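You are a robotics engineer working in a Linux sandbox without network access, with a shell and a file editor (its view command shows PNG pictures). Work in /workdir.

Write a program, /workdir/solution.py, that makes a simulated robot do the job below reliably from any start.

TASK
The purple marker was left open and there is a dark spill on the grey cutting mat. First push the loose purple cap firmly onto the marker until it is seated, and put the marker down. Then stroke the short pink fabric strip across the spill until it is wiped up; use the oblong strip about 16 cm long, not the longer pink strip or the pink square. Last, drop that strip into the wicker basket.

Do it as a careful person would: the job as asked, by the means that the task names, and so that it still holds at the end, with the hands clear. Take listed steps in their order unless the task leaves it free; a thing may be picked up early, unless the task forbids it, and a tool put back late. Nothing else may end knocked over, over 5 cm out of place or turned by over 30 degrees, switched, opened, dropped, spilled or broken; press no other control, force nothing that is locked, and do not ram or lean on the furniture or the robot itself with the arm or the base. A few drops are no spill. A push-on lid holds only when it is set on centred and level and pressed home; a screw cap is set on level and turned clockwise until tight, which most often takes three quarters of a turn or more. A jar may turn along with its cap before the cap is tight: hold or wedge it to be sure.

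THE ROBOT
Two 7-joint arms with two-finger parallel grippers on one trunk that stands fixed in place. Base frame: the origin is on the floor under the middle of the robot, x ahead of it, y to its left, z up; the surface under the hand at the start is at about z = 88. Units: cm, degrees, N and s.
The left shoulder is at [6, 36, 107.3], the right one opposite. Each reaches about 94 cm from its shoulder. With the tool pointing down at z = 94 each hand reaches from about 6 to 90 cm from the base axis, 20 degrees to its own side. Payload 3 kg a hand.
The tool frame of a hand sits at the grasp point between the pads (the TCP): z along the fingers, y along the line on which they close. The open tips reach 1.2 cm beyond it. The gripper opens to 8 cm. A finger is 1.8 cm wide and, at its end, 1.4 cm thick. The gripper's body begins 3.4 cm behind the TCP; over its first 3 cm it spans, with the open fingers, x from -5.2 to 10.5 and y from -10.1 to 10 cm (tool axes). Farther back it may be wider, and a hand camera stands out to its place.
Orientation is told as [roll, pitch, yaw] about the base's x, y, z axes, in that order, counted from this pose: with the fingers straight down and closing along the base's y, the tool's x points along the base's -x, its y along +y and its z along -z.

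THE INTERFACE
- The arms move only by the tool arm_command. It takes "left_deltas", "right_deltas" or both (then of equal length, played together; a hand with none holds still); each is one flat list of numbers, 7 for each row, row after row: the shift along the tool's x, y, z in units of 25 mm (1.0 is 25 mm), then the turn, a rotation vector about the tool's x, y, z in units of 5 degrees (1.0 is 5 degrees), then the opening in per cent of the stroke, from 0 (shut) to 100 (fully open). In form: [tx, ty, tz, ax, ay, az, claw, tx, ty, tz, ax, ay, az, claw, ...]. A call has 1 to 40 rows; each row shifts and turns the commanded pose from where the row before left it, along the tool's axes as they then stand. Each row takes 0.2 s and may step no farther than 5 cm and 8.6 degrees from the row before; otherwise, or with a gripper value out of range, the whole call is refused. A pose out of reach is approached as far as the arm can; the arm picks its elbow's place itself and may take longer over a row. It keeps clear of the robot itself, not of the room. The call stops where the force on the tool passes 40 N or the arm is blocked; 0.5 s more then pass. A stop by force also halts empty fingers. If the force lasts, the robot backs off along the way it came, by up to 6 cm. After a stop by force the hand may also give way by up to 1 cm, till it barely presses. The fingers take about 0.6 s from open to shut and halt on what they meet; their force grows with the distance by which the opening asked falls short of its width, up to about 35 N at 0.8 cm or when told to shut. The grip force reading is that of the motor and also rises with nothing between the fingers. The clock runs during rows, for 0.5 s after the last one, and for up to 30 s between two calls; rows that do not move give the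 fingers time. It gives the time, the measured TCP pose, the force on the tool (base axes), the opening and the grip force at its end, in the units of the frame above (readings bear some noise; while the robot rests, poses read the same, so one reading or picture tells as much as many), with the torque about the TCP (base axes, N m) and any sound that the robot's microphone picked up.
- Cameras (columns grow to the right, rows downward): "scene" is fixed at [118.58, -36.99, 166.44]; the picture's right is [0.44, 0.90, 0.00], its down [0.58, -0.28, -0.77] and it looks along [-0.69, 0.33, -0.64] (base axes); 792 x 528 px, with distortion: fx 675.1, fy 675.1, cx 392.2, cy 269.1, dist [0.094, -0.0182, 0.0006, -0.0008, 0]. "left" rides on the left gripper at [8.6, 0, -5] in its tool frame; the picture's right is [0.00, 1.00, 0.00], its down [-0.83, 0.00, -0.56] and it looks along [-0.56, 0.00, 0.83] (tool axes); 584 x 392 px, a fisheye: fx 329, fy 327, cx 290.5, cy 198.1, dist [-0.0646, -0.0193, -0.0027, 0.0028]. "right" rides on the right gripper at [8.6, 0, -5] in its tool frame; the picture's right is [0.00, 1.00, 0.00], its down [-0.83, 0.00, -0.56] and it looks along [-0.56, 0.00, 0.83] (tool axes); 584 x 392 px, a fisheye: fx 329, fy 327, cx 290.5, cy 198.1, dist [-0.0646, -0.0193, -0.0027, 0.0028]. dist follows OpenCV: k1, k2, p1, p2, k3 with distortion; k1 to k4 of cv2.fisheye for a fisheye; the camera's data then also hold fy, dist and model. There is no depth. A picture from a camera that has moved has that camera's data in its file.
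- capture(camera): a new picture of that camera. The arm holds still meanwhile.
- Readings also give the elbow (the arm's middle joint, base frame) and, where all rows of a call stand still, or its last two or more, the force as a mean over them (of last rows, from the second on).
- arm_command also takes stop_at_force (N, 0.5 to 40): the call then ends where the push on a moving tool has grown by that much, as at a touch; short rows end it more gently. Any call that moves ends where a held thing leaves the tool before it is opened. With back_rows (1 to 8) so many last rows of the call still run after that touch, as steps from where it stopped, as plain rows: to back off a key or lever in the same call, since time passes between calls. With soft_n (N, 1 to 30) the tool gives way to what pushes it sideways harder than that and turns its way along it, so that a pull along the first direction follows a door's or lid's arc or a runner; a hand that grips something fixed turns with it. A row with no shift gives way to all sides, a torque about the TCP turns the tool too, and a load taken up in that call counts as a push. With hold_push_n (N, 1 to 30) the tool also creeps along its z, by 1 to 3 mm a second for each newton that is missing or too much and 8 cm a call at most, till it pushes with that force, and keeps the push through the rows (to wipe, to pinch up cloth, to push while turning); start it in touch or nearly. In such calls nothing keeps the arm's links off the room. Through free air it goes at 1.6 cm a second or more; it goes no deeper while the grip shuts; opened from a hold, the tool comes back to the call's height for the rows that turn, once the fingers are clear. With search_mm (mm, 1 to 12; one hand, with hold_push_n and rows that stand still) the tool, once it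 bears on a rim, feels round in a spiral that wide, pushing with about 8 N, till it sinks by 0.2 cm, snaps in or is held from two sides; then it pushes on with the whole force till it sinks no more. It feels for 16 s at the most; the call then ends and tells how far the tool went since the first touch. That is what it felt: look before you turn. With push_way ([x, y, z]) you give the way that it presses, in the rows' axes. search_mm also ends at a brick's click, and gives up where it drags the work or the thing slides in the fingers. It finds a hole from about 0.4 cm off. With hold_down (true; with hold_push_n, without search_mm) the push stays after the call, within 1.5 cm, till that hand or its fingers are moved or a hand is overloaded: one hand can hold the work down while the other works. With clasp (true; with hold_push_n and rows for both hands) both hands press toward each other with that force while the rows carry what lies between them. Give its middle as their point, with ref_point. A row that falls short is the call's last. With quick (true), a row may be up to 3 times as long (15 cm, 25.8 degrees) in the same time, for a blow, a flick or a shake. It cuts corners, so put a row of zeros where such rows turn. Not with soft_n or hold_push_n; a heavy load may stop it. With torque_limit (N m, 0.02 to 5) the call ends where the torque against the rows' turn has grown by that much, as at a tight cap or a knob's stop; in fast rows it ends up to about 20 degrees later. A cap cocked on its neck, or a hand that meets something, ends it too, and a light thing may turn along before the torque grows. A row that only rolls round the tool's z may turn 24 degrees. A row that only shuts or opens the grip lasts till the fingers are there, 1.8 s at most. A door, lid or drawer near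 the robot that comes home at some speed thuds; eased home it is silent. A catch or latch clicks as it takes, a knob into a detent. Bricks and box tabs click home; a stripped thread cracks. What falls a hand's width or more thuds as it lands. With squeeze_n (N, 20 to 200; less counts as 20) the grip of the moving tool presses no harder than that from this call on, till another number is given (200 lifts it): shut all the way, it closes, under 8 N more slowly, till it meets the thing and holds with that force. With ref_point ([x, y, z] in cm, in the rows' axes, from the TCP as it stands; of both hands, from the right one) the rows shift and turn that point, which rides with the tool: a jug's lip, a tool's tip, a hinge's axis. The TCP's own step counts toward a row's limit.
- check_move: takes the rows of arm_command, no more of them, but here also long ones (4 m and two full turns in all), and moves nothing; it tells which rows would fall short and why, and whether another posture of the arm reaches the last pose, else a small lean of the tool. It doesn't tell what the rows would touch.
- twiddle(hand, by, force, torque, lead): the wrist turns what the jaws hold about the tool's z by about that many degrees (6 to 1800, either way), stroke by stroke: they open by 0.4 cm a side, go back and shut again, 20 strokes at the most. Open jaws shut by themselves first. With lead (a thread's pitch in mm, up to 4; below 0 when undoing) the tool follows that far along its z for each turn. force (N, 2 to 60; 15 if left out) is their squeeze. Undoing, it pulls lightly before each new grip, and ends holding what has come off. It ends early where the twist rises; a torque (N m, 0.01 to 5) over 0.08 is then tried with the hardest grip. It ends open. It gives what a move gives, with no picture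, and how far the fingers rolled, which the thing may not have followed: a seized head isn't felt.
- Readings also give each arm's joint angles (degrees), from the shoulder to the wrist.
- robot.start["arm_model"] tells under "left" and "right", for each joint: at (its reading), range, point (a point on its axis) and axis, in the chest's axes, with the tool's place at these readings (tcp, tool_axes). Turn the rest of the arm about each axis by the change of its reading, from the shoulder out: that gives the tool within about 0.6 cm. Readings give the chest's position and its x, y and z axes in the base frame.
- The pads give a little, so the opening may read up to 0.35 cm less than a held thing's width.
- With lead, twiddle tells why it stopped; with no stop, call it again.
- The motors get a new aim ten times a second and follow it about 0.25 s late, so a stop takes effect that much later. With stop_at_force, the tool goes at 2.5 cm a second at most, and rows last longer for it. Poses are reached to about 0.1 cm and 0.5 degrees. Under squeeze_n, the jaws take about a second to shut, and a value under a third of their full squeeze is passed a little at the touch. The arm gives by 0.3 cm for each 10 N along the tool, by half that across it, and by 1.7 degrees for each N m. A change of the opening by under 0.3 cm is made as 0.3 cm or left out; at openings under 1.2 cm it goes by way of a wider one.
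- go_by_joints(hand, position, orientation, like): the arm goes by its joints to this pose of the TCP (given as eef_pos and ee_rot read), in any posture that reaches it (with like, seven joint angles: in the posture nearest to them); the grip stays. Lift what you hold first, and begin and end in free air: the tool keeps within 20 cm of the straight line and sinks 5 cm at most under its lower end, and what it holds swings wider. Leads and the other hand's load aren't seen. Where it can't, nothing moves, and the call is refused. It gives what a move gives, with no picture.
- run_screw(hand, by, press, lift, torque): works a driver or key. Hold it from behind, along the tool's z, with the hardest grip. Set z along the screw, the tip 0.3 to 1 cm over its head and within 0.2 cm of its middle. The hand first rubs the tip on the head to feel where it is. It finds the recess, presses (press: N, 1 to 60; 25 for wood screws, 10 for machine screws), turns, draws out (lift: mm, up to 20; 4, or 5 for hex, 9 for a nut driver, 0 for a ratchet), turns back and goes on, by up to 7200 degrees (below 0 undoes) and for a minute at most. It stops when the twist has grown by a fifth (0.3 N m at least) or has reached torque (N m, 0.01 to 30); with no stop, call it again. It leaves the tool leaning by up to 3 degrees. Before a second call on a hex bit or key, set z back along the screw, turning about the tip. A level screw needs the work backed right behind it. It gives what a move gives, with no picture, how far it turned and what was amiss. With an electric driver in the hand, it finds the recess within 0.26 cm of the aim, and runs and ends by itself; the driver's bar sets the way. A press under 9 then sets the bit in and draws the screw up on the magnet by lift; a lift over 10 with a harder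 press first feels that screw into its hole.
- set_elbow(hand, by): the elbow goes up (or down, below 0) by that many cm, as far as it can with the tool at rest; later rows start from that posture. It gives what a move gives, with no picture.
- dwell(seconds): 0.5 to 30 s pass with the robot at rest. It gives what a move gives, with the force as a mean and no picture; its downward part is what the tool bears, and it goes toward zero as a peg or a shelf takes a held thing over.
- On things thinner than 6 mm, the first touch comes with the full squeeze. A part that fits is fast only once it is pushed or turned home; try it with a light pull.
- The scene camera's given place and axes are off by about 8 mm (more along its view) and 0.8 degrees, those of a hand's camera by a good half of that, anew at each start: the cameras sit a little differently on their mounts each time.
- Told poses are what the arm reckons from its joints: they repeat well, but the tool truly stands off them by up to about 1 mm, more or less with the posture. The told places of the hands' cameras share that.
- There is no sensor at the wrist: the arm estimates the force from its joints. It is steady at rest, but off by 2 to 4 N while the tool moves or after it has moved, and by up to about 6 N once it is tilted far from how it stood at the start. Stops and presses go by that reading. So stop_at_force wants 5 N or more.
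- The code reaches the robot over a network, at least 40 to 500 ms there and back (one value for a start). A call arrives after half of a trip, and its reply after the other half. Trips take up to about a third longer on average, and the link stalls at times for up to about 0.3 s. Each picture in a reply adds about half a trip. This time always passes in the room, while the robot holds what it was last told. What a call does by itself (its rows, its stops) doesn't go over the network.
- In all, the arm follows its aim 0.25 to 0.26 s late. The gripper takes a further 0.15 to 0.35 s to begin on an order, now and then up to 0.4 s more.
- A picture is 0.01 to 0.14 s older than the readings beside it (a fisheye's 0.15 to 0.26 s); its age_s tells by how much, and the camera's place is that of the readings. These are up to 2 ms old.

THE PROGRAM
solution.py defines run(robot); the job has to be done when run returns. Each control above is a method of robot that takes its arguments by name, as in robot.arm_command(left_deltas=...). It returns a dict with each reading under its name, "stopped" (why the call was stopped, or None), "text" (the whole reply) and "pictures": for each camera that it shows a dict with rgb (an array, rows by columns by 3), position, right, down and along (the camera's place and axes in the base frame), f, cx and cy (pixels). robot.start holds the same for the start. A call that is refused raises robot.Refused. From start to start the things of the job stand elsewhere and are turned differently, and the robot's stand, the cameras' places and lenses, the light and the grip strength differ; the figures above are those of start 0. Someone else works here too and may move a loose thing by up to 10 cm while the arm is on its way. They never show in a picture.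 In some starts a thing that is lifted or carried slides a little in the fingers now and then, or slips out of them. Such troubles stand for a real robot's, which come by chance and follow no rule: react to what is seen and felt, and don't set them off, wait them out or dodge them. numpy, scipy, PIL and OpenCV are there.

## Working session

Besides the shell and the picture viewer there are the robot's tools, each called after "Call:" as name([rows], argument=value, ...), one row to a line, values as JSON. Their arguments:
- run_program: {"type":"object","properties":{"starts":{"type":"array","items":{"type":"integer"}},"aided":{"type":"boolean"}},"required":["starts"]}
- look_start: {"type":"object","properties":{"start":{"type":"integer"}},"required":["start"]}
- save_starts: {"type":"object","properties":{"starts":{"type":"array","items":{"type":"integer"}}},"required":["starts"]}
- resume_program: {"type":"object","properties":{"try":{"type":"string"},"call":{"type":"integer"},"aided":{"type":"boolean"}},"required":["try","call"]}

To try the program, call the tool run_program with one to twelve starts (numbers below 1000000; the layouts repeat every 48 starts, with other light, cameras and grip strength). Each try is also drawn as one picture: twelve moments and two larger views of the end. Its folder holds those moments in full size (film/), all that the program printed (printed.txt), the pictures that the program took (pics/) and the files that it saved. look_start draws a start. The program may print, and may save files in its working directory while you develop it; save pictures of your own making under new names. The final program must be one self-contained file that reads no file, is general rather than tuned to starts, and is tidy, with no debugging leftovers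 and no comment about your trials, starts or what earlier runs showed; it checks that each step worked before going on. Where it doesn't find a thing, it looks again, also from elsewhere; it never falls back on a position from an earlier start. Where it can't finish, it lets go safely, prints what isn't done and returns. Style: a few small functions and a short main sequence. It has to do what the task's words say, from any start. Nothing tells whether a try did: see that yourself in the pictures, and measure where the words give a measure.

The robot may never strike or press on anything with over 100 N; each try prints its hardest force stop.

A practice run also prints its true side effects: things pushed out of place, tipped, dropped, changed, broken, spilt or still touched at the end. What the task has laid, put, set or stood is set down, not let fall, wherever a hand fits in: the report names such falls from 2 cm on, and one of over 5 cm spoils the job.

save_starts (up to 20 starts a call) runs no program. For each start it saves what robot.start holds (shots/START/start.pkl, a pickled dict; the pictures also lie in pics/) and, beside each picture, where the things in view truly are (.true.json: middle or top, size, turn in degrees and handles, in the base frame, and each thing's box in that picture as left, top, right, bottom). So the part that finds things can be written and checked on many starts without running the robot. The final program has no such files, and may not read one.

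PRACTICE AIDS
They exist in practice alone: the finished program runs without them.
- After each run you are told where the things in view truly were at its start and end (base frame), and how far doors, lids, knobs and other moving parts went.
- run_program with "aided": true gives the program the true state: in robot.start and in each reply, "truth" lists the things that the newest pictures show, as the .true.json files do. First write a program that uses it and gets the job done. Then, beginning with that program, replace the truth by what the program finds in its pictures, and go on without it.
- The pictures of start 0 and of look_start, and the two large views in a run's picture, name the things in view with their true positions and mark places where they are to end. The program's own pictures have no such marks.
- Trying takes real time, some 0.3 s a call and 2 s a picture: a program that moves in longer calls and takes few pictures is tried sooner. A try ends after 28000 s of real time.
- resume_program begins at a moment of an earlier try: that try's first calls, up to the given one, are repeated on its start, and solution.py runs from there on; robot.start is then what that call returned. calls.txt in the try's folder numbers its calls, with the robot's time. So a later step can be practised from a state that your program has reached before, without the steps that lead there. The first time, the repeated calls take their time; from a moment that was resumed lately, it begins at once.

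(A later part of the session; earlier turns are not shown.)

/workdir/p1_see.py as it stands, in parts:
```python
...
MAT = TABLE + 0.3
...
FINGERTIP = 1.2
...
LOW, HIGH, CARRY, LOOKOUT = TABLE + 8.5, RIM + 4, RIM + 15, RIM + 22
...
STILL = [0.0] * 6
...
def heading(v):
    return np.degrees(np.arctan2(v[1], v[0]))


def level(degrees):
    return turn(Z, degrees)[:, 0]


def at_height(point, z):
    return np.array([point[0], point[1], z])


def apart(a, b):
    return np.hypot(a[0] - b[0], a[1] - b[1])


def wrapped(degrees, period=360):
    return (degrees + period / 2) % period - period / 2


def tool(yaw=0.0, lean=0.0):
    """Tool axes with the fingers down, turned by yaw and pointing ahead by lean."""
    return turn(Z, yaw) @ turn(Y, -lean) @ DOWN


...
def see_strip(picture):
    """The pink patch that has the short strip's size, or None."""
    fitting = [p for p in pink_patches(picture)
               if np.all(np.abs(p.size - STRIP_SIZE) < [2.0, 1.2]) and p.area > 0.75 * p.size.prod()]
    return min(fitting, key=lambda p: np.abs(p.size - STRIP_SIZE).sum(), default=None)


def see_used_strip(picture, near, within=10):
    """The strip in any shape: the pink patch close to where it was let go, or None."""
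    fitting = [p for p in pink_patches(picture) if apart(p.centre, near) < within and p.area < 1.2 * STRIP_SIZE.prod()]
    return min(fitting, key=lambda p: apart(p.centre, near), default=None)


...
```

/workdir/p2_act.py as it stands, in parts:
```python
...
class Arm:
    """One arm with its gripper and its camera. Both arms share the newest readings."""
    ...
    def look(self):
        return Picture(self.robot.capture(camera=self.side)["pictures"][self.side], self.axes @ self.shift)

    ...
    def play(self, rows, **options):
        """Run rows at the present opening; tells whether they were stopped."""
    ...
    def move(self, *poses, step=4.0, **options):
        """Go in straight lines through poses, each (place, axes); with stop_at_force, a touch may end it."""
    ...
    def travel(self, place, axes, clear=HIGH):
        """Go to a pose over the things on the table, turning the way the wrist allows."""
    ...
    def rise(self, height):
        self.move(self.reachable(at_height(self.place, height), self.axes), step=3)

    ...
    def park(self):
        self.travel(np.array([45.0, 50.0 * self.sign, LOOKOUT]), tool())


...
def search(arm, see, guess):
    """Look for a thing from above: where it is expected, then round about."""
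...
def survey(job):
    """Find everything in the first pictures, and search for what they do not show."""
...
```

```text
truly, at the end (base frame, cm): purple fabric marker middle [43.0, 13.3, 88.5], turned -84.0 degrees; short pink fabric strip middle [80.3, 19.8, 88.3], its own corners [[76.9, 27.6, 88.3], [77.5, 11.7, 88.3], [83.8, 11.9, 88.3], [83.2, 28.0, 88.3]], 100% lying open; wicker basket middle [43.3, -28.2, 93.5], turned 177.0 degrees; blue fabric offcut middle [85.2, 19.6, 88.3], its own corners [[83.4, 24.8, 88.3], [85.1, 12.8, 88.3], [88.7, 13.2, 88.3], [86.7, 19.9, 88.3]], 100% lying open; cream fabric offcut middle [84.4, 25.3, 88.4], its own corners [[81.7, 29.5, 88.4], [82.1, 26.0, 88.4], [89.0, 20.1, 88.3], [91.0, 22.9, 88.3]], 100% lying open; small lint brush middle [95.0, 2.1, 88.4], turned -4.0 degrees; small green curve template middle [100.3, 29.1, 88.7], turned -84.0 degrees; large green curve template middle [101.1, 30.2, 88.4], turned -84.0 degrees; thread spool middle [94.7, -5.5, 90.6], turned -64.0 degrees; empty bobbin middle [81.3, -12.4, 88.6], turned -84.0 degrees; bobbin middle [72.9, -13.3, 88.6], turned -84.0 degrees; empty bobbin middle [85.6, -13.2, 88.6], turned -84.0 degrees; bobbin middle [77.2, -14.0, 88.6], turned -84.0 degrees; blue star square middle [60.0, -9.1, 88.0], its own corners [[53.3, -4.5, 88.0], [55.4, -15.7, 88.0], [66.6, -13.7, 88.0], [64.5, -2.5, 88.0]], 100% lying open; thread spool middle [98.3, -11.2, 90.6], turned -14.0 degrees; sewing speed slider middle [79.4, -42.1, 112.6], slid to 0.0 (shut 0.0, open 4.4)
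truly, parts that move: thread tension dial turns from 0 (shut) to 180 (open) degrees: 90 at the start, 90 to 90 on the way, 90 at the end; thread take-up lever slides from -1 (shut) to 40 (open) mm: 0 at the start, 0 to 0 on the way, 0 at the end; start and stop key slides from 0 (shut) to 3 (open) mm: -0 at the start, -0 to -0 on the way, -0 at the end; backstitch key slides from 0 (shut) to 3 (open) mm: -0 at the start, -0 to -0 on the way, -0 at the end; bobbin cover slides from 0 (shut) to 34 (open) mm: 0 at the start, 0 to 0 on the way, 0 at the end; needle bar slides from 0 (shut) to 30 (open) mm: 0 at the start, 0 to 0 on the way, 0 at the end; sewing speed slider slides from 0 (shut) to 44 (open) mm: 0 at the start, 0 to 0 on the way, 0 at the end; stitch length dial turns from 0 (shut) to 180 (open) degrees: 60 at the start, 60 to 60 on the way, 60 at the end
{'cloth5': [75], 'mat5': [], 'cloth5lean': [], 'cloth2': []}

start 7: the program crashed; ended at 32 s after 16 calls; force stops 0; side effects: pink strip short was laid on the spill, not wiped over it; picture: runs/017_start7/film.png
truly, at the start (base frame, cm): purple fabric marker middle [44.7, 8.4, 88.5], turned -95.0 degrees; short pink fabric strip middle [82.0, 8.2, 88.3], its own corners [[80.1, 16.6, 88.3], [77.5, 0.8, 88.3], [83.7, -0.2, 88.3], [86.4, 15.7, 88.3]], 100% lying open; wicker basket middle [50.6, -21.2, 93.5], turned 107.0 degrees; thread tension dial middle [71.7, -36.4, 112.3], turned to 90.0 degrees (shut 0.0, open 180.0); thread take-up lever middle [72.6, -40.2, 114.1], slid to 0.0 (shut -0.1, open 4.0); start and stop key middle [72.4, -35.9, 105.5], slid to -0.0 (shut 0.0, open 0.3); backstitch key middle [72.2, -38.3, 105.5], slid to -0.0 (shut 0.0, open 0.3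); red dotted scrap middle [48.1, -16.7, 88.9], its own corners [[49.4, -20.8, 88.9], [51.6, -14.2, 88.9], [46.9, -12.5, 88.9], [44.7, -19.2, 88.8]], 100% lying open; blue star square middle [57.3, -16.7, 88.0], its own corners [[51.6, -11.0, 88.0], [51.6, -22.4, 88.0], [63.0, -22.4, 88.0], [63.0, -11.0, 88.0]], 100% lying open; needle bar middle [76.4, -37.9, 102.9], slid to 0.0 (shut 0.0, open 3.0); green dotted scrap middle [51.9, -26.0, 88.9], its own corners [[56.2, -27.0, 88.9], [51.5, -21.8, 88.9], [47.7, -25.0, 88.9], [52.4, -30.3, 88.9]], 100% lying open; presser bar middle [78.1, -38.0, 102.3], slid to 0.8 (shut 0.0, open 0.8); bobbin middle [69.3, -23.2, 88.6], turned -95.0 degrees; bobbin cover middle [69.8, -37.3, 95.5], slid to 0.0 (shut 0.0, open 3.4); pink flower square middle [55.7, -30.6, 88.0], its own corners [[51.3, -23.8, 88.0], [48.9, -35.0, 88.0], [60.0, -37.4, 88.0], [62.4, -26.3, 88.0]], 100% lying open; bobbin middle [71.8, -37.5, 94.7], turned -95.0 degrees
truly, at the end (base frame, cm): purple fabric marker middle [44.7, 8.4, 88.5], turned -95.0 degrees; short pink fabric strip middle [82.1, 8.2, 88.3], its own corners [[80.2, 16.5, 88.3], [77.7, 0.8, 88.3], [83.9, -0.2, 88.3], [86.5, 15.6, 88.3]], 100% lying open; wicker basket middle [50.6, -21.2, 93.5], turned 107.0 degrees; blue fabric offcut middle [87.4, 6.9, 88.3], its own corners [[86.4, 12.2, 88.3], [86.1, 0.1, 88.3], [89.7, 0.0, 88.3], [88.8, 6.9, 88.3]], 100% lying open; cream fabric offcut middle [87.7, 12.5, 88.4], its own corners [[85.8, 17.2, 88.4], [85.5, 13.7, 88.4], [91.2, 6.6, 88.3], [93.7, 9.1, 88.3]], 100% lying open; small green curve template middle [103.9, 13.4, 88.7], turned -95.0 degrees; large green curve template middle [104.9, 14.3, 88.4], turned -95.0 degrees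; small lint brush middle [93.8, -12.2, 88.4], turned -15.0 degrees; sewing speed slider middle [70.4, -52.8, 112.6], slid to 0.0 (shut 0.0, open 4.4); thread spool middle [92.2, -19.6, 90.6], turned -75.0 degrees; thread tension dial middle [71.7, -36.4, 112.3], turned to 90.0 degrees (shut 0.0, open 180.0); stitch length dial middle [67.5, -64.6, 103.0], turned to 60.0 degrees (shut 0.0, open 180.0); bobbin winder shaft middle [74.1, -64.7, 117.4], turned to 0.0 degrees (shut 0.0, open 360.0); empty bobbin middle [77.6, -23.9, 88.6], turned -95.0 degrees; backstitch key middle [72.2, -38.3, 105.5], slid to -0.0 (shut 0.0, open 0.3); bobbin winder lever middle [73.9, -67.6, 118.0], slid to 0.0 (shut 0.0, open 1.2)
truly, parts that move: thread tension dial turns from 0 (shut) to 180 (open) degrees: 90 at the start, 90 to 90 on the way, 90 at the end; thread take-up lever slides from -1 (shut) to 40 (open) mm: 0 at the start, 0 to 0 on the way, 0 at the end; start and stop key slides from 0 (shut) to 3 (open) mm: -0 at the start, -0 to -0 on the way, -0 at the end; backstitch key slides from 0 (shut) to 3 (open) mm: -0 at the start, -0 to -0 on the way, -0 at the end; needle bar slides from 0 (shut) to 30 (open) mm: 0 at the start, 0 to 0 on the way, 0 at the end; presser bar slides from 0 (shut) to 8 (open) mm: 8 at the start, 8 to 8 on the way, 8 at the end; bobbin cover slides from 0 (shut) to 34 (open) mm: 0 at the start, 0 to 0 on the way, 0 at the end; sewing speed slider slides from 0 (shut) to 44 (open) mm: 0 at the start, 0 to 0 on the way, 0 at the end
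Traceback (most recent call last):
  File "solution.py", line 809, in run
    arm.move((p, tool(yaw, lean)), step=2)
    ~~~~~~~~^^^^^^^^^^^^^^^^^^^^^^^^^^^^^^
  File "solution.py", line 421, in move
    raise Failed(f"the {self.side} hand did not get where it should")
<run_path>.Failed: the left hand did not get where it should

start 8: the program crashed; ended at 121 s after 54 calls; force stops 1, the hardest at 90 N; side effects: pink strip short was laid on the spill, not wiped over it; picture: runs/017_start8/film.png
truly, at the start (base frame, cm): purple fabric marker middle [42.7, 8.5, 88.5], turned -93.0 degrees; short pink fabric strip middle [80.0, 9.3, 88.3], its own corners [[77.9, 17.6, 88.3], [75.7, 1.7, 88.3], [82.0, 0.9, 88.3], [84.3, 16.8, 88.3]], 100% lying open; wicker basket middle [41.8, -39.3, 93.5], turned 175.0 degrees; thread tension dial middle [70.9, -35.7, 112.3], turned to 90.0 degrees (shut 0.0, open 180.0); thread take-up lever middle [71.9, -39.4, 114.1], slid to 0.0 (shut -0.1, open 4.0); start and stop key middle [71.6, -35.1, 105.5], slid to -0.0 (shut 0.0, open 0.3); backstitch key middle [71.4, -37.5, 105.5], slid to -0.0 (shut 0.0, open 0.3); needle bar middle [75.6, -37.0, 102.9], slid to 0.0 (shut 0.0, open 3.0); purple marker cap middle [38.9, 18.7, 89.8], turned -93.0 degrees; presser bar middle [77.3, -37.0, 102.3], slid to 0.8 (shut 0.0, open 0.8); blue star square middle [56.0, -16.3, 88.0], its own corners [[50.2, -10.7, 88.0], [50.5, -22.1, 88.0], [61.9, -21.9, 88.0], [61.5, -10.5, 88.0]], 100% lying open; bobbin cover middle [69.1, -36.6, 95.5], slid to 0.0 (shut 0.0, open 3.4); sewing speed slider middle [70.0, -52.0, 112.6], slid to 0.0 (shut 0.0, open 4.4); bobbin middle [68.1, -22.5, 88.6], turned -93.0 degrees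; bobbin middle [71.0, -36.7, 94.7], turned -93.0 degrees; presser foot middle [76.8, -37.0, 97.3], slid to -0.0 (shut 0.0, open 0.4)
truly, at the end (base frame, cm): purple fabric marker middle [42.7, 8.5, 88.5], turned -93.0 degrees; short pink fabric strip middle [79.7, 8.9, 88.3], its own corners [[78.3, 17.3, 88.3], [75.0, 1.7, 88.3], [81.2, 0.5, 88.3], [84.5, 16.0, 88.3]], 100% lying open; wicker basket middle [41.8, -39.3, 93.5], turned 175.0 degrees; cream fabric offcut middle [85.6, 13.7, 88.4], its own corners [[83.6, 18.4, 88.4], [83.3, 14.8, 88.4], [89.2, 7.9, 88.3], [91.7, 10.4, 88.3]], 100% lying open; blue fabric offcut middle [85.4, 8.1, 88.3], its own corners [[84.3, 13.4, 88.3], [84.3, 1.3, 88.3], [87.9, 1.2, 88.3], [86.9, 8.1, 88.3]], 100% lying open; small green curve template middle [101.8, 15.0, 88.7], turned -93.0 degrees; large green curve template middle [102.8, 16.0, 88.4], turned -93.0 degrees; small lint brush middle [92.4, -10.8, 88.4], turned -13.0 degrees; sewing speed slider middle [70.0, -52.0, 112.6], slid to 0.0 (shut 0.0, open 4.4); thread take-up lever middle [71.9, -39.4, 114.1], slid to 0.0 (shut -0.1, open 4.0); thread tension dial middle [70.9, -35.7, 112.3], turned to 90.0 degrees (shut 0.0, open 180.0); stitch length dial middle [67.5, -63.9, 103.0], turned to 60.0 degrees (shut 0.0, open 180.0); thread spool middle [90.9, -18.3, 90.6], turned -73.0 degrees; backstitch key middle [71.4, -37.5, 105.5], slid to -0.0 (shut 0.0, open 0.3); green dotted scrap middle [46.8, -39.9, 88.9], its own corners [[49.3, -36.3, 88.9], [42.7, -38.7, 88.9], [44.3, -43.4, 88.8], [50.9, -41.0, 88.9]], 100% lying open; start and stop key middle [71.6, -35.1, 105.5], slid to -0.0 (shut 0.0, open 0.3)
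truly, parts that move: thread tension dial turns from 0 (shut) to 180 (open) degrees: 90 at the start, 90 to 90 on the way, 90 at the end; thread take-up lever slides from -1 (shut) to 40 (open) mm: 0 at the start, 0 to 0 on the way, 0 at the end; start and stop key slides from 0 (shut) to 3 (open) mm: -0 at the start, -0 to -0 on the way, -0 at the end; backstitch key slides from 0 (shut) to 3 (open) mm: -0 at the start, -0 to -0 on the way, -0 at the end; needle bar slides from 0 (shut) to 30 (open) mm: 0 at the start, 0 to 0 on the way, 0 at the end; presser bar slides from 0 (shut) to 8 (open) mm: 8 at the start, 8 to 8 on the way, 8 at the end; bobbin cover slides from 0 (shut) to 34 (open) mm: 0 at the start, 0 to 0 on the way, 0 at the end; sewing speed slider slides from 0 (shut) to 44 (open) mm: 0 at the start, 0 to 0 on the way, 0 at the end
Traceback (most recent call last):
  File "solution.py", line 816, in run
    arm.move((arm.place + 0.6 * Z, arm.axes))
    ~~~~~~~~^^^^^^^^^^^^^^^^^^^^^^^^^^^^^^^^^
  File "solution.py", line 421, in move
    raise Failed(f"the {self.side} hand did not get where it should")
<run_path>.Failed: the left hand did not get where it should
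```

```bash
cd /workdir && for s in 5 1 2 3 4 8 7; do echo "$s: $(tail -1 runs/017_start$s/log.txt)"; done; grep -h limit runs/017_*/log.txt | cut -c1-160; echo; head -12 runs/017_start6/log.txt | cut -c1-110; head -8 runs/017_start11/log.txt | cut -c1-110
```

```text
5: 7 cloth2 57.6 -0.3 [75.02 19.62 89.52] [0.1, -0.3, 0.8] None
1: 15 cloth2 116.3 -0.4 [79.45 13.31 89.46] [-0.6, 1.4, 2.0] None
2: 3 cloth2 33.4 -1.4 [79.53 20.72 89.53] [-0.2, 2.1, 1.7] None
3: 16 cloth5 102.7 0.5 [77.42 22.1  89.54] [-1.9, 1.6, 5.0] None
4: 7 cloth2 53.2 0.0 [76.13 17.73 89.54] [-0.9, -1.8, 2.3] None
8: 16 cloth5 119.4 1.0 [79.88 12.07 89.52] [1.4, 1.3, 4.8] None
7: 3 cloth2 30.4 -0.8 [81.04  7.57 89.56] [-1.1, 1.5, 0.3] None
12 cloth5 81.5 2.4 [ 78.78 -11.03  89.68] [0.1, -0.1, 1.3] stopped in row 7 (right hand): the force on the tool passed its limit at 50 N (the readings are from 
4 cloth5 36.5 0.0 [80.02 22.9  89.67] [-1.1, -0.8, 1.7] stopped in row 5 (left hand): the force on the tool passed its limit at 75 N (the readings are from afte

0 cloth5 12.7 -0.2 [79.87 21.28 89.71] [3.6, -1.3, 4.0] None
1 mat5 19.3 -0.9 [72.52 21.36 89.56] [-1.2, 0.2, 5.7] None
2 cloth5lean 25.8 -2.7 [79.08 24.11 89.8 ] [-0.8, -1.3, 4.0] None
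3 cloth2 32.4 -0.8 [79.67 19.25 89.57] [0.3, -2.8, 0.8] None
4 cloth5 36.5 0.0 [80.02 22.9  89.67] [-1.1, -0.8, 1.7] stopped in row 5 (left hand): the force on the tool pa
5 mat5 43.2 -1.2 [71.78 22.49 89.56] [-1.4, 0.0, 3.8] None
6 cloth5lean 50.0 -2.2 [79.29 22.72 89.8 ] [-1.3, -1.8, 5.0] None
7 cloth2 56.5 -1.4 [79.97 16.36 89.68] [0.9, 0.8, 0.7] None
8 cloth5 63.1 -1.1 [79.56 22.97 89.67] [1.0, 0.4, 4.9] None
9 mat5 69.9 -0.3 [71.95 20.41 89.55] [-2.6, 1.8, 6.0] None
10 cloth5lean 76.7 -1.6 [79.58 23.78 89.8 ] [-0.8, 0.1, 5.0] None
11 cloth2 82.8 -0.5 [79.74 20.46 89.68] [-1.0, 1.5, 1.3] None
0 cloth5 12.4 1.0 [78.41 19.03 89.58] [-1.3, 0.8, 5.6] None
1 mat5 19.0 -0.9 [69.59 23.11 89.49] [-1.2, -0.3, 4.3] None
2 cloth5lean 25.3 -0.1 [78.57 20.11 89.74] [-1.9, -0.6, 4.5] None
3 cloth2 31.2 -0.3 [78.53 22.13 89.47] [-0.5, 1.2, 2.6] None
4 cloth5 37.0 0.3 [78.12 19.89 89.66] [-2.1, -0.1, 4.9] None
5 mat5 43.2 0.5 [70.89 22.79 89.64] [-2.3, 0.6, 5.0] None
6 cloth5lean 49.5 0.8 [77.41 19.12 89.7 ] [-1.2, -0.1, 4.3] None
7 cloth2 55.2 0.3 [77.33 16.12 89.69] [1.3, 0.4, 2.9] None
```

```bash
cd /workdir && cat > x1.py <<'EOF'

def run(robot):
    import re
    readings = dict(robot.start)
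    job = SimpleNamespace(left=Arm(robot, "left", readings), right=Arm(robot, "right", readings), capped=False, used=False)
    survey(job)
    arm = min(job.left, job.right, key=lambda arm: apart(job.strip.centre, arm.shoulder))
    (job.right if arm is job.left else job.left).park()
    log = open('log.txt', 'w')
    rng = np.random.default_rng(int(job.strip.centre[0] * 100))
    s = job.strip
    out = heading(s.centre - arm.shoulder)
    yaw = out + wrapped(heading(s.way) + 90 - out, 180)
    arm.opening = 4.0
    arm.travel(at_height(s.centre, LOW), tool(yaw))
    s = see_strip(arm.look())
    stats = {c: [] for c in (0, 8, 15)}
    def note(lean, what):
        m = re.search(r'passed its limit at (\d+) N', readings['text'])
        if m: stats[lean].append(int(m.group(1)))
        print(lean, what, readings['clock'], arm.place, readings[arm.side + '_wrist_force'], readings['stopped'], file=log, flush=True)
    for i in range(30):
        lean = (0, 8, 15, 8, 15)[i % 5]
        if i % 5 == 0 and i:
            arm.rise(LOW); s = see_used_strip(arm.look(), s.centre) or s
        axes = tool(yaw, lean)
        p = at_height(s.centre + s.way * rng.uniform(-4, 4) + level(yaw) * rng.uniform(-1, 0.5), MAT + FINGERTIP + 0.7)
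        with suppress(Failed): arm.move((p, axes), step=2)
        note(lean, 'go')
        arm.play([STILL] * 5, hold_push_n=5); note(lean, 'press')
        up = [*(0.45 * Z @ arm.axes / 2.5), 0, 0, 0]
        down = [*(-0.5 * Z @ arm.axes / 2.5), 0, 0, 0]
        up2 = [*(0.5 * Z @ arm.axes / 2.5), 0, 0, 0]
        arm.play([up, STILL] + [down, STILL, STILL, STILL, up2, STILL] * 6); note(lean, 'taps')
        with suppress(Failed): arm.move((at_height(arm.place, MAT + FINGERTIP + 1), arm.axes))
        note(lean, 'lift')
    print(stats)
EOF
cat p1_see.py p2_act.py x1.py > solution.py; python3 -c "import solution"
```

```text
(no output)
```

Call:
run_program(starts=[20,5,1,3,4], aided=true)

```text
start 20: the program ran to its end; ended at 368 s after 133 calls; force stops 0; side effects: pink strip short was laid on the spill, not wiped over it; picture: runs/018_start20/film.png
truly, at the start (base frame, cm): purple fabric marker middle [41.5, -12.4, 88.5], turned -94.0 degrees; short pink fabric strip middle [78.8, -12.3, 88.3], its own corners [[76.9, -4.0, 88.3], [74.4, -19.7, 88.3], [80.6, -20.7, 88.3], [83.2, -4.8, 88.3]], 100% lying open; wicker basket middle [34.4, -64.0, 93.5], turned 80.0 degrees; thread tension dial middle [68.9, -57.1, 112.3], turned to 90.0 degrees (shut 0.0, open 180.0); thread take-up lever middle [69.8, -60.8, 114.1], slid to 0.0 (shut -0.1, open 4.0); start and stop key middle [69.6, -56.5, 105.5], slid to -0.0 (shut 0.0, open 0.3); backstitch key middle [69.4, -58.9, 105.5], slid to -0.0 (shut 0.0, open 0.3); blue star square middle [54.4, -37.5, 88.0], its own corners [[48.6, -31.8, 88.0], [48.7, -43.2, 88.0], [60.1, -43.1, 88.0], [60.0, -31.8, 88.0]], 100% lying open; pink flower square middle [52.8, -51.4, 88.0],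 its own corners [[48.4, -44.6, 88.0], [46.1, -55.8, 88.0], [57.3, -58.1, 88.0], [59.5, -47.0, 88.0]], 100% lying open; bobbin cover middle [67.0, -57.9, 95.5], slid to 0.0 (shut 0.0, open 3.4); red dotted scrap middle [34.2, -58.8, 88.8], its own corners [[33.5, -63.1, 88.8], [38.4, -58.1, 88.8], [34.9, -54.6, 88.8], [30.0, -59.6, 88.8]], 100% lying open; sewing speed slider middle [67.7, -73.4, 112.6], slid to 0.0 (shut 0.0, open 4.4); presser bar middle [75.3, -58.5, 102.3], slid to 0.8 (shut 0.0, open 0.8); bobbin middle [69.0, -58.1, 94.7], turned -94.0 degrees; bobbin middle [66.4, -43.8, 88.6], turned -94.0 degrees; purple marker cap middle [37.9, -2.1, 89.8], turned -94.0 degrees
truly, at the end (base frame, cm): purple fabric marker middle [41.5, -12.4, 88.5], turned -94.0 degrees; short pink fabric strip middle [79.8, -12.8, 88.3], its own corners [[77.6, -4.5, 88.3], [75.6, -20.4, 88.3], [81.8, -21.1, 88.3], [84.0, -5.2, 88.3]], 100% lying open; wicker basket middle [34.4, -64.0, 93.5], turned 80.0 degrees; cream fabric offcut middle [84.6, -7.8, 88.4], its own corners [[82.8, -3.1, 88.4], [82.4, -6.6, 88.4], [87.9, -13.8, 88.3], [90.5, -11.4, 88.3]], 100% lying open; blue fabric offcut middle [84.3, -13.6, 88.3], its own corners [[83.6, -8.2, 88.3], [82.8, -20.3, 88.3], [86.5, -20.6, 88.3], [85.8, -13.6, 88.3]], 100% lying open; small green curve template middle [100.7, -6.9, 88.7], turned -94.0 degrees; large green curve template middle [101.7, -6.0, 88.4], turned -94.0 degrees; small lint brush middle [90.8, -32.6, 88.4], turned -14.0 degrees; thread spool middle [89.2, -40.0, 90.6], turned -74.0 degrees; empty bobbin middle [74.7, -44.5, 88.6], turned -94.0 degrees; grey cutting mat middle [84.6, 26.5, 88.1], turned -94.0 degrees; empty bobbin middle [78.8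, -46.0, 88.6], turned -94.0 degrees; bobbin middle [66.4, -43.8, 88.6], turned -94.0 degrees; bobbin middle [70.5, -45.3, 88.6], turned -94.0 degrees; blue star square middle [54.4, -37.5, 88.0], its own corners [[48.6, -31.8, 88.0], [48.7, -43.2, 88.0], [60.1, -43.1, 88.0], [60.0, -31.8, 88.0]], 100% lying open; lint roller middle [105.9, -41.4, 90.5], turned -82.0 degrees
truly, parts that move: thread tension dial turns from 0 (shut) to 180 (open) degrees: 90 at the start, 90 to 90 on the way, 90 at the end; thread take-up lever slides from -1 (shut) to 40 (open) mm: 0 at the start, 0 to 0 on the way, 0 at the end; start and stop key slides from 0 (shut) to 3 (open) mm: -0 at the start, -0 to -0 on the way, -0 at the end; backstitch key slides from 0 (shut) to 3 (open) mm: -0 at the start, -0 to -0 on the way, -0 at the end; bobbin cover slides from 0 (shut) to 34 (open) mm: 0 at the start, 0 to 0 on the way, 0 at the end; sewing speed slider slides from 0 (shut) to 44 (open) mm: 0 at the start, 0 to 0 on the way, 0 at the end; presser bar slides from 0 (shut) to 8 (open) mm: 8 at the start, 8 to 8 on the way, 8 at the end
{0: [], 8: [], 15: []}

start 5: the program ran to its end; ended at 387 s after 133 calls; force stops 0; side effects: pink strip short was laid on the spill, not wiped over it; picture: runs/018_start5/film.png
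truly, at the start (base frame, cm): purple fabric marker middle [38.8, 9.5, 88.5], turned -85.0 degrees; short pink fabric strip middle [75.5, 16.0, 88.3], its own corners [[72.2, 23.9, 88.3], [72.4, 7.9, 88.3], [78.7, 8.1, 88.3], [78.5, 24.1, 88.3]], 100% lying open; wicker basket middle [43.1, -17.6, 93.5], turned -125.0 degrees; thread tension dial middle [73.4, -29.8, 112.3], turned to 90.0 degrees (shut 0.0, open 180.0); thread take-up lever middle [74.9, -33.3, 114.1], slid to 0.0 (shut -0.1, open 4.0); start and stop key middle [73.9, -29.1, 105.5], slid to -0.0 (shut 0.0, open 0.3); backstitch key middle [74.2, -31.5, 105.5], slid to -0.0 (shut 0.0, open 0.3); blue star square middle [55.7, -12.9, 88.0], its own corners [[49.0, -8.3, 88.0], [51.1, -19.5, 88.0], [62.3, -17.6, 88.0], [60.2, -6.4, 88.0]], 100% lying open; presser bar middle [79.9, -30.1, 102.3], slid to 0.8 (shut 0.0, open 0.8); green dotted scrap middle [46.0, -13.6, 88.9], its own corners [[44.1, -9.7, 88.9], [43.0, -16.6, 88.9], [47.9, -17.5, 88.9], [49.0, -10.6, 88.9]], 100% lying open; bobbin cover middle [71.7, -30.9, 95.5], slid to 0.0 (shut 0.0, open 3.4); bobbin middle [68.6, -17.2, 88.6], turned -84.0 degrees; bobbin middle [73.6, -30.8, 94.7], turned -84.0 degrees; pink flower square middle [56.5, -26.9, 88.0], its own corners [[51.0, -21.0, 88.0], [50.7, -32.4, 88.0], [62.0, -32.8, 88.0], [62.4, -21.4, 88.0]], 100% lying open; bobbin middle [72.9, -18.0, 88.6], turned -84.0 degrees; presser foot middle [79.4, -30.2, 97.3], slid to -0.0 (shut 0.0, open 0.4)
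truly, at the end (base frame, cm): purple fabric marker middle [38.8, 9.5, 88.5], turned -85.0 degrees; short pink fabric strip middle [76.6, 16.6, 88.3], its own corners [[73.2, 24.4, 88.3], [73.7, 8.4, 88.3], [80.0, 8.7, 88.3], [79.5, 24.7, 88.3]], 100% lying open; wicker basket middle [43.1, -17.6, 93.5], turned -125.0 degrees; blue fabric offcut middle [81.3, 15.7, 88.3], its own corners [[79.8, 20.9, 88.3], [80.7, 8.8, 88.3], [84.4, 9.0, 88.3], [82.8, 15.8, 88.3]], 100% lying open; cream fabric offcut middle [80.3, 21.3, 88.4], its own corners [[77.6, 25.6, 88.4], [77.9, 22.0, 88.4], [84.8, 16.1, 88.3], [86.8, 18.9, 88.3]], 100% lying open; small green curve template middle [96.2, 25.1, 88.7], turned -84.0 degrees; large green curve template middle [96.9, 26.1, 88.4], turned -84.0 degrees; small lint brush middle [90.8, -2.0, 88.4], turned -4.0 degrees; thread spool middle [90.5, -9.5, 90.6], turned -64.0 degrees; sewing speed slider middle [75.0, -46.1, 112.6], slid to 0.0 (shut 0.0, open 4.4); empty bobbin middle [77.0, -16.4, 88.6], turned -84.0 degrees; empty bobbin middle [81.3, -17.2, 88.6], turned -84.0 degrees; bobbin middle [68.6, -17.2, 88.6], turned -84.0 degrees; bobbin middle [72.9, -18.0, 88.6], turned -84.0 degrees; stitch length dial middle [74.3, -58.2, 103.0], turned to 60.0 degrees (shut 0.0, open 180.0); thread tension dial middle [73.4, -29.8, 112.3], turned to 90.0 degrees (shut 0.0, open 180.0)
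truly, parts that move: thread tension dial turns from 0 (shut) to 180 (open) degrees: 90 at the start, 90 to 90 on the way, 90 at the end; thread take-up lever slides from -1 (shut) to 40 (open) mm: 0 at the start, 0 to 0 on the way, 0 at the end; start and stop key slides from 0 (shut) to 3 (open) mm: -0 at the start, -0 to -0 on the way, -0 at the end; backstitch key slides from 0 (shut) to 3 (open) mm: -0 at the start, -0 to -0 on the way, -0 at the end; presser bar slides from 0 (shut) to 8 (open) mm: 8 at the start, 8 to 8 on the way, 8 at the end; bobbin cover slides from 0 (shut) to 34 (open) mm: 0 at the start, 0 to 0 on the way, 0 at the end; presser foot slides from 0 (shut) to 4 (open) mm: -0 at the start, -0 to -0 on the way, -0 at the end; sewing speed slider slides from 0 (shut) to 44 (open) mm: 0 at the start, 0 to 0 on the way, 0 at the end
{0: [], 8: [], 15: []}

start 1: the program ran to its end; ended at 418 s after 133 calls; force stops 1, the hardest at 46 N; side effects: pink strip short was laid on the spill, not wiped over it; picture: runs/018_start1/film.png
truly, at the start (base frame, cm): purple fabric marker middle [41.7, 8.2, 88.5], turned -91.0 degrees; short pink fabric strip middle [78.9, 10.5, 88.3], its own corners [[76.5, 18.7, 88.3], [74.9, 2.8, 88.3], [81.2, 2.2, 88.3], [82.8, 18.2, 88.3]], 100% lying open; wicker basket middle [48.7, -43.8, 93.5], turned -128.0 degrees; thread tension dial middle [71.6, -34.8, 112.3], turned to 90.0 degrees (shut 0.0, open 180.0); thread take-up lever middle [72.7, -38.5, 114.1], slid to 0.0 (shut -0.1, open 4.0); start and stop key middle [72.2, -34.2, 105.5], slid to -0.0 (shut 0.0, open 0.3); backstitch key middle [72.2, -36.6, 105.5], slid to -0.0 (shut 0.0, open 0.3); needle bar middle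 [76.3, -35.9, 102.9], slid to 0.0 (shut 0.0, open 3.0); presser bar middle [78.0, -35.9, 102.3], slid to 0.8 (shut 0.0, open 0.8); blue star square middle [55.9, -16.0, 88.0], its own corners [[49.8, -10.7, 88.0], [50.6, -22.0, 88.0], [62.0, -21.4, 88.0], [61.2, -10.0, 88.0]], 100% lying open; bobbin cover middle [69.7, -35.7, 95.5], slid to 0.0 (shut 0.0, open 3.4); bobbin middle [68.3, -21.7, 88.6], turned -91.0 degrees; bobbin middle [71.7, -35.8, 94.7], turned -91.0 degrees; pink flower square middle [55.2, -30.0, 88.0], its own corners [[50.3, -23.5, 88.0], [48.7, -34.8, 88.0], [60.0, -36.5, 88.0], [61.6, -25.3, 88.0]], 100% lying open; presser foot middle [77.5, -35.9, 97.3], slid to -0.0 (shut 0.0, open 0.4); sewing speed slider middle [71.3, -51.2, 112.6], slid to 0.0 (shut 0.0, open 4.4)
truly, at the end (base frame, cm): purple fabric marker middle [41.7, 8.2, 88.5], turned -91.0 degrees; short pink fabric strip middle [79.1, 10.6, 88.3], its own corners [[77.0, 18.8, 88.3], [75.0, 3.0, 88.3], [81.3, 2.2, 88.3], [83.3, 18.2, 88.3]], 100% lying open; wicker basket middle [48.7, -43.8, 93.5], turned -128.0 degrees; blue fabric offcut middle [84.3, 9.5, 88.3], its own corners [[83.1, 14.8, 88.3], [83.5, 2.7, 88.3], [87.1, 2.7, 88.3], [85.8, 9.6, 88.3]], 100% lying open; cream fabric offcut middle [84.3, 15.2, 88.4], its own corners [[82.2, 19.8, 88.4], [82.1, 16.3, 88.4], [88.1, 9.5, 88.3], [90.5, 12.0, 88.3]], 100% lying open; small lint brush middle [92.0, -9.1, 88.4], turned -11.0 degrees; small green curve template middle [100.5, 17.1, 88.7], turned -91.0 degrees; large green curve template middle [101.4, 18.1, 88.4], turned -91.0 degrees; sewing speed slider middle [71.3, -51.2, 112.6], slid to 0.0 (shut 0.0, open 4.4); thread spool middle [90.9, -16.6, 90.6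], turned -71.0 degrees; empty bobbin middle [76.7, -21.9, 88.6], turned -91.0 degrees; thread take-up lever middle [72.7, -38.5, 114.1], slid to 0.0 (shut -0.1, open 4.0); thread tension dial middle [71.6, -34.8, 112.3], turned to 90.0 degrees (shut 0.0, open 180.0); empty bobbin middle [80.9, -23.1, 88.6], turned -91.0 degrees; bobbin middle [68.3, -21.7, 88.6], turned -91.0 degrees; bobbin middle [72.5, -23.0, 88.6], turned -91.0 degrees
truly, parts that move: thread tension dial turns from 0 (shut) to 180 (open) degrees: 90 at the start, 90 to 90 on the way, 90 at the end; thread take-up lever slides from -1 (shut) to 40 (open) mm: 0 at the start, 0 to 0 on the way, 0 at the end; start and stop key slides from 0 (shut) to 3 (open) mm: -0 at the start, -0 to -0 on the way, -0 at the end; backstitch key slides from 0 (shut) to 3 (open) mm: -0 at the start, -0 to -0 on the way, -0 at the end; needle bar slides from 0 (shut) to 30 (open) mm: 0 at the start, 0 to 0 on the way, 0 at the end; presser bar slides from 0 (shut) to 8 (open) mm: 8 at the start, 8 to 8 on the way, 8 at the end; bobbin cover slides from 0 (shut) to 34 (open) mm: 0 at the start, 0 to 0 on the way, 0 at the end; presser foot slides from 0 (shut) to 4 (open) mm: -0 at the start, -0 to -0 on the way, -0 at the end
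{0: [], 8: [46], 15: []}

start 3: the program ran to its end; ended at 363 s after 133 calls; force stops 0; side effects: pink strip short was laid on the spill, not wiped over it; picture: runs/018_start3/film.png
truly, at the start (base frame, cm): purple fabric marker middle [40.7, 17.1, 88.5], turned -83.0 degrees; short pink fabric strip middle [77.2, 24.5, 88.3], its own corners [[73.7, 32.3, 88.3], [74.4, 16.3, 88.3], [80.7, 16.6, 88.3], [80.1, 32.7, 88.3]], 100% lying open; wicker basket middle [52.5, -33.1, 93.5], turned 173.0 degrees; thread tension dial middle [76.3, -21.3, 112.3], turned to 90.0 degrees (shut 0.0, open 180.0); thread take-up lever middle [77.9, -24.9, 114.1], slid to 0.0 (shut -0.1, open 4.0); start and stop key middle [76.8, -20.7, 105.5], slid to -0.0 (shut 0.0, open 0.3); backstitch key middle [77.1, -23.1, 105.5], slid to -0.0 (shut 0.0, open 0.3); purple marker cap middle [35.1, 26.5, 89.8], turned -83.0 degrees; needle bar middle [81.1, -21.8, 102.9], slid to 0.0 (shut 0.0, open 3.0); blue star square middle [58.2, -5.0, 88.0], its own corners [[51.4, -0.5, 88.0], [53.8, -11.6, 88.0], [64.9, -9.4, 88.0], [62.6, 1.7, 88.0]], 100% lying open; presser bar middle [82.8, -21.5, 102.3], slid to 0.8 (shut 0.0, open 0.8); bobbin cover middle [74.6, -22.6, 95.5], slid to 0.0 (shut 0.0, open 3.4); pink flower square middle [59.4, -18.9, 88.0], its own corners [[53.7, -13.2, 88.0], [53.7, -24.5, 88.0], [65.0, -24.7, 88.0], [65.1, -13.3, 88.0]], 100% lying open; bobbin middle [71.2, -8.9, 88.6], turned -83.0 degrees; bobbin middle [76.6, -22.3, 94.7], turned -83.0 degrees; sewing speed slider middle [78.3, -37.6, 112.6], slid to 0.0 (shut 0.0, open 4.4)
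truly, at the end (base frame, cm): purple fabric marker middle [40.7, 17.1, 88.5], turned -83.0 degrees; short pink fabric strip middle [78.9, 24.4, 88.3], its own corners [[75.3, 32.1, 88.3], [76.1, 16.2, 88.3], [82.4, 16.6, 88.3], [81.6, 32.6, 88.3]], 100% lying open; wicker basket middle [52.5, -33.1, 93.5], turned 173.0 degrees; blue fabric offcut middle [82.8, 24.3, 88.4], its own corners [[80.9, 29.3, 88.4], [82.9, 17.4, 88.3], [86.5, 17.9, 88.3], [84.3, 24.5, 88.3]], 100% lying open; cream fabric offcut middle [81.9, 29.9, 88.4], its own corners [[79.2, 34.1, 88.4], [79.5, 30.6, 88.4], [86.6, 24.8, 88.3], [88.5, 27.7, 88.3]], 100% lying open; small green curve template middle [97.7, 34.0, 88.7], turned -83.0 degrees; large green curve template middle [98.4, 35.1, 88.4], turned -83.0 degrees; small lint brush middle [93.0, 6.9, 88.4], turned -3.0 degrees; thread spool middle [92.9, -0.7, 90.6], turned -63.0 degrees; empty bobbin middle [79.5, -7.8, 88.6], turned -83.0 degrees; empty bobbin middle [83.8, -8.5, 88.6], turned -83.0 degrees; bobbin middle [71.2, -8.9, 88.6], turned -83.0 degrees; bobbin middle [75.5, -9.5, 88.6], turned -83.0 degrees; red dotted scrap middle [47.3, -33.6, 88.8], its own corners [[51.7, -34.0, 88.8], [46.4, -29.4, 88.8], [43.0, -33.1, 88.8], [48.3, -37.7, 88.8]], 100% lying open; sewing speed slider middle [78.3, -37.6, 112.6], slid to 0.0 (shut 0.0, open 4.4); blue star square middle [58.2, -5.0, 88.0], its own corners [[51.4, -0.5, 88.0], [53.8, -11.6, 88.0], [64.9, -9.4, 88.0], [62.6, 1.7, 88.0]], 100% lying open
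truly, parts that move: thread tension dial turns from 0 (shut) to 180 (open) degrees: 90 at the start, 90 to 90 on the way, 90 at the end; thread take-up lever slides from -1 (shut) to 40 (open) mm: 0 at the start, 0 to 0 on the way, 0 at the end; start and stop key slides from 0 (shut) to 3 (open) mm: -0 at the start, -0 to -0 on the way, -0 at the end; backstitch key slides from 0 (shut) to 3 (open) mm: -0 at the start, -0 to -0 on the way, -0 at the end; needle bar slides from 0 (shut) to 30 (open) mm: 0 at the start, 0 to 0 on the way, 0 at the end; presser bar slides from 0 (shut) to 8 (open) mm: 8 at the start, 8 to 8 on the way, 8 at the end; bobbin cover slides from 0 (shut) to 34 (open) mm: 0 at the start, 0 to 0 on the way, 0 at the end; sewing speed slider slides from 0 (shut) to 44 (open) mm: 0 at the start, 0 to 0 on the way, 0 at the end
{0: [], 8: [], 15: []}

start 4: the program ran to its end; ended at 367 s after 133 calls; force stops 1, the hardest at 68 N; side effects: pink strip short was laid on the spill, not wiped over it; picture: runs/018_start4/film.png
truly, at the start (base frame, cm): purple fabric marker middle [39.6, 14.5, 88.5], turned -83.0 degrees; short pink fabric strip middle [76.1, 21.8, 88.3], its own corners [[72.6, 29.6, 88.3], [73.2, 13.6, 88.3], [79.5, 13.9, 88.3], [79.0, 30.0, 88.3]], 100% lying open; wicker basket middle [51.0, -22.9, 93.5], turned 9.0 degrees; thread tension dial middle [75.1, -24.0, 112.3], turned to 90.0 degrees (shut 0.0, open 180.0); thread take-up lever middle [76.7, -27.6, 114.1], slid to 0.0 (shut -0.1, open 4.0); start and stop key middle [75.6, -23.4, 105.5], slid to -0.0 (shut 0.0, open 0.3); blue star square middle [57.0, -7.6, 88.0], its own corners [[50.2, -3.1, 88.0], [52.6, -14.3, 88.0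], [63.7, -12.1, 88.0], [61.4, -0.9, 88.0]], 100% lying open; backstitch key middle [75.9, -25.7, 105.5], slid to -0.0 (shut 0.0, open 0.3); red dotted scrap middle [55.9, -21.1, 88.9], its own corners [[51.6, -21.8, 88.9], [57.9, -24.8, 88.9], [60.1, -20.4, 88.9], [53.8, -17.3, 88.9]], 100% lying open; green dotted scrap middle [46.1, -23.6, 88.8], its own corners [[44.6, -27.7, 88.8], [50.4, -23.7, 88.9], [47.6, -19.5, 88.9], [41.8, -23.5, 88.8]], 100% lying open; pink flower square middle [58.2, -21.6, 88.0], its own corners [[52.5, -15.8, 88.0], [52.4, -27.2, 88.0], [63.8, -27.3, 88.0], [63.9, -16.0, 88.0]], 100% lying open; bobbin middle [70.0, -11.5, 88.6], turned -83.0 degrees; bobbin cover middle [73.4, -25.2, 95.5], slid to 0.0 (shut 0.0, open 3.4); presser bar middle [81.6, -24.2, 102.3], slid to 0.8 (shut 0.0, open 0.8); bobbin middle [75.3, -25.0, 94.7], turned -83.0 degrees; bobbin middle [74.3, -12.2, 88.6], turned -83.0 degrees
truly, at the end (base frame, cm): purple fabric marker middle [39.6, 14.5, 88.5], turned -83.0 degrees; short pink fabric strip middle [77.5, 22.4, 88.3], its own corners [[74.3, 30.3, 88.3], [74.4, 14.4, 88.3], [80.7, 14.4, 88.3], [80.7, 30.5, 88.3]], 100% lying open; wicker basket middle [51.0, -22.9, 93.5], turned 9.0 degrees; blue fabric offcut middle [81.7, 21.6, 88.3], its own corners [[79.8, 26.7, 88.4], [81.7, 14.7, 88.3], [85.3, 15.2, 88.3], [83.2, 21.8, 88.3]], 100% lying open; cream fabric offcut middle [80.8, 27.2, 88.4], its own corners [[77.9, 31.4, 88.3], [78.4, 27.9, 88.4], [85.4, 22.1, 88.3], [87.4, 24.9, 88.3]], 100% lying open; small lint brush middle [91.8, 4.2, 88.4], turned -3.0 degrees; small green curve template middle [96.6, 31.3, 88.7], turned -83.0 degrees; large green curve template middle [97.3, 32.4,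 88.4], turned -83.0 degrees; thread spool middle [91.7, -3.4, 90.6], turned -63.0 degrees; empty bobbin middle [78.3, -10.5, 88.6], turned -83.0 degrees; empty bobbin middle [82.6, -11.2, 88.6], turned -83.0 degrees; bobbin middle [70.0, -11.5, 88.6], turned -83.0 degrees; bobbin middle [74.3, -12.2, 88.6], turned -83.0 degrees; blue star square middle [57.0, -7.6, 88.0], its own corners [[50.2, -3.1, 88.0], [52.6, -14.3, 88.0], [63.7, -12.1, 88.0], [61.4, -0.9, 88.0]], 100% lying open; thread spool middle [95.4, -9.0, 90.6], turned -13.0 degrees; sewing speed slider middle [77.0, -40.3, 112.6], slid to 0.0 (shut 0.0, open 4.4)
truly, parts that move: thread tension dial turns from 0 (shut) to 180 (open) degrees: 90 at the start, 90 to 90 on the way, 90 at the end; thread take-up lever slides from -1 (shut) to 40 (open) mm: 0 at the start, 0 to 0 on the way, 0 at the end; start and stop key slides from 0 (shut) to 3 (open) mm: -0 at the start, -0 to -0 on the way, -0 at the end; backstitch key slides from 0 (shut) to 3 (open) mm: -0 at the start, -0 to -0 on the way, -0 at the end; bobbin cover slides from 0 (shut) to 34 (open) mm: 0 at the start, 0 to 0 on the way, 0 at the end; presser bar slides from 0 (shut) to 8 (open) mm: 8 at the start, 8 to 8 on the way, 8 at the end; sewing speed slider slides from 0 (shut) to 44 (open) mm: 0 at the start, 0 to 0 on the way, 0 at the end; stitch length dial turns from 0 (shut) to 180 (open) degrees: 60 at the start, 60 to 60 on the way, 60 at the end
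{0: [68], 8: [], 15: []}
```

```bash
cd /workdir && grep -h -B1 -A1 limit runs/018_*/log.txt | cut -c1-170; for r in 017_start5 017_start2 017_start3; do tail -2 runs/$r/calls.txt; done; python3 -c "import mujoco; print(mujoco.__version__)" 2>&1 | tail -1
```

```text
8 go 323.7 [77.46  6.9  90.13] [1.7, 1.6, 0.9] None
8 press 325.9 [77.62  6.82 89.68] [1.0, 1.1, 1.0] stopped in row 5 (left hand): the force on the tool passed its limit at 46 N (the readings are from after the stop); the
8 taps 334.5 [77.55  6.8  90.17] [0.1, 0.5, 0.6] None
--
0 press 70.7 [74.89 23.77 89.55] [-1.3, 1.5, 1.8] None
0 taps 71.6 [74.97 23.76 89.71] [0.3, -0.3, 0.1] stopped in row 2 (left hand): the force on the tool passed its limit at 68 N (the readings are from after the stop); the 
0 lift 72.5 [74.95 23.74 90.62] [-1.0, -0.7, -0.1] None
26 57.6 s arm_command
27 58.6 s arm_command
14 33.4 s arm_command
15 34.6 s arm_command
53 102.7 s arm_command
54 103.6 s arm_command
3.10.0
```

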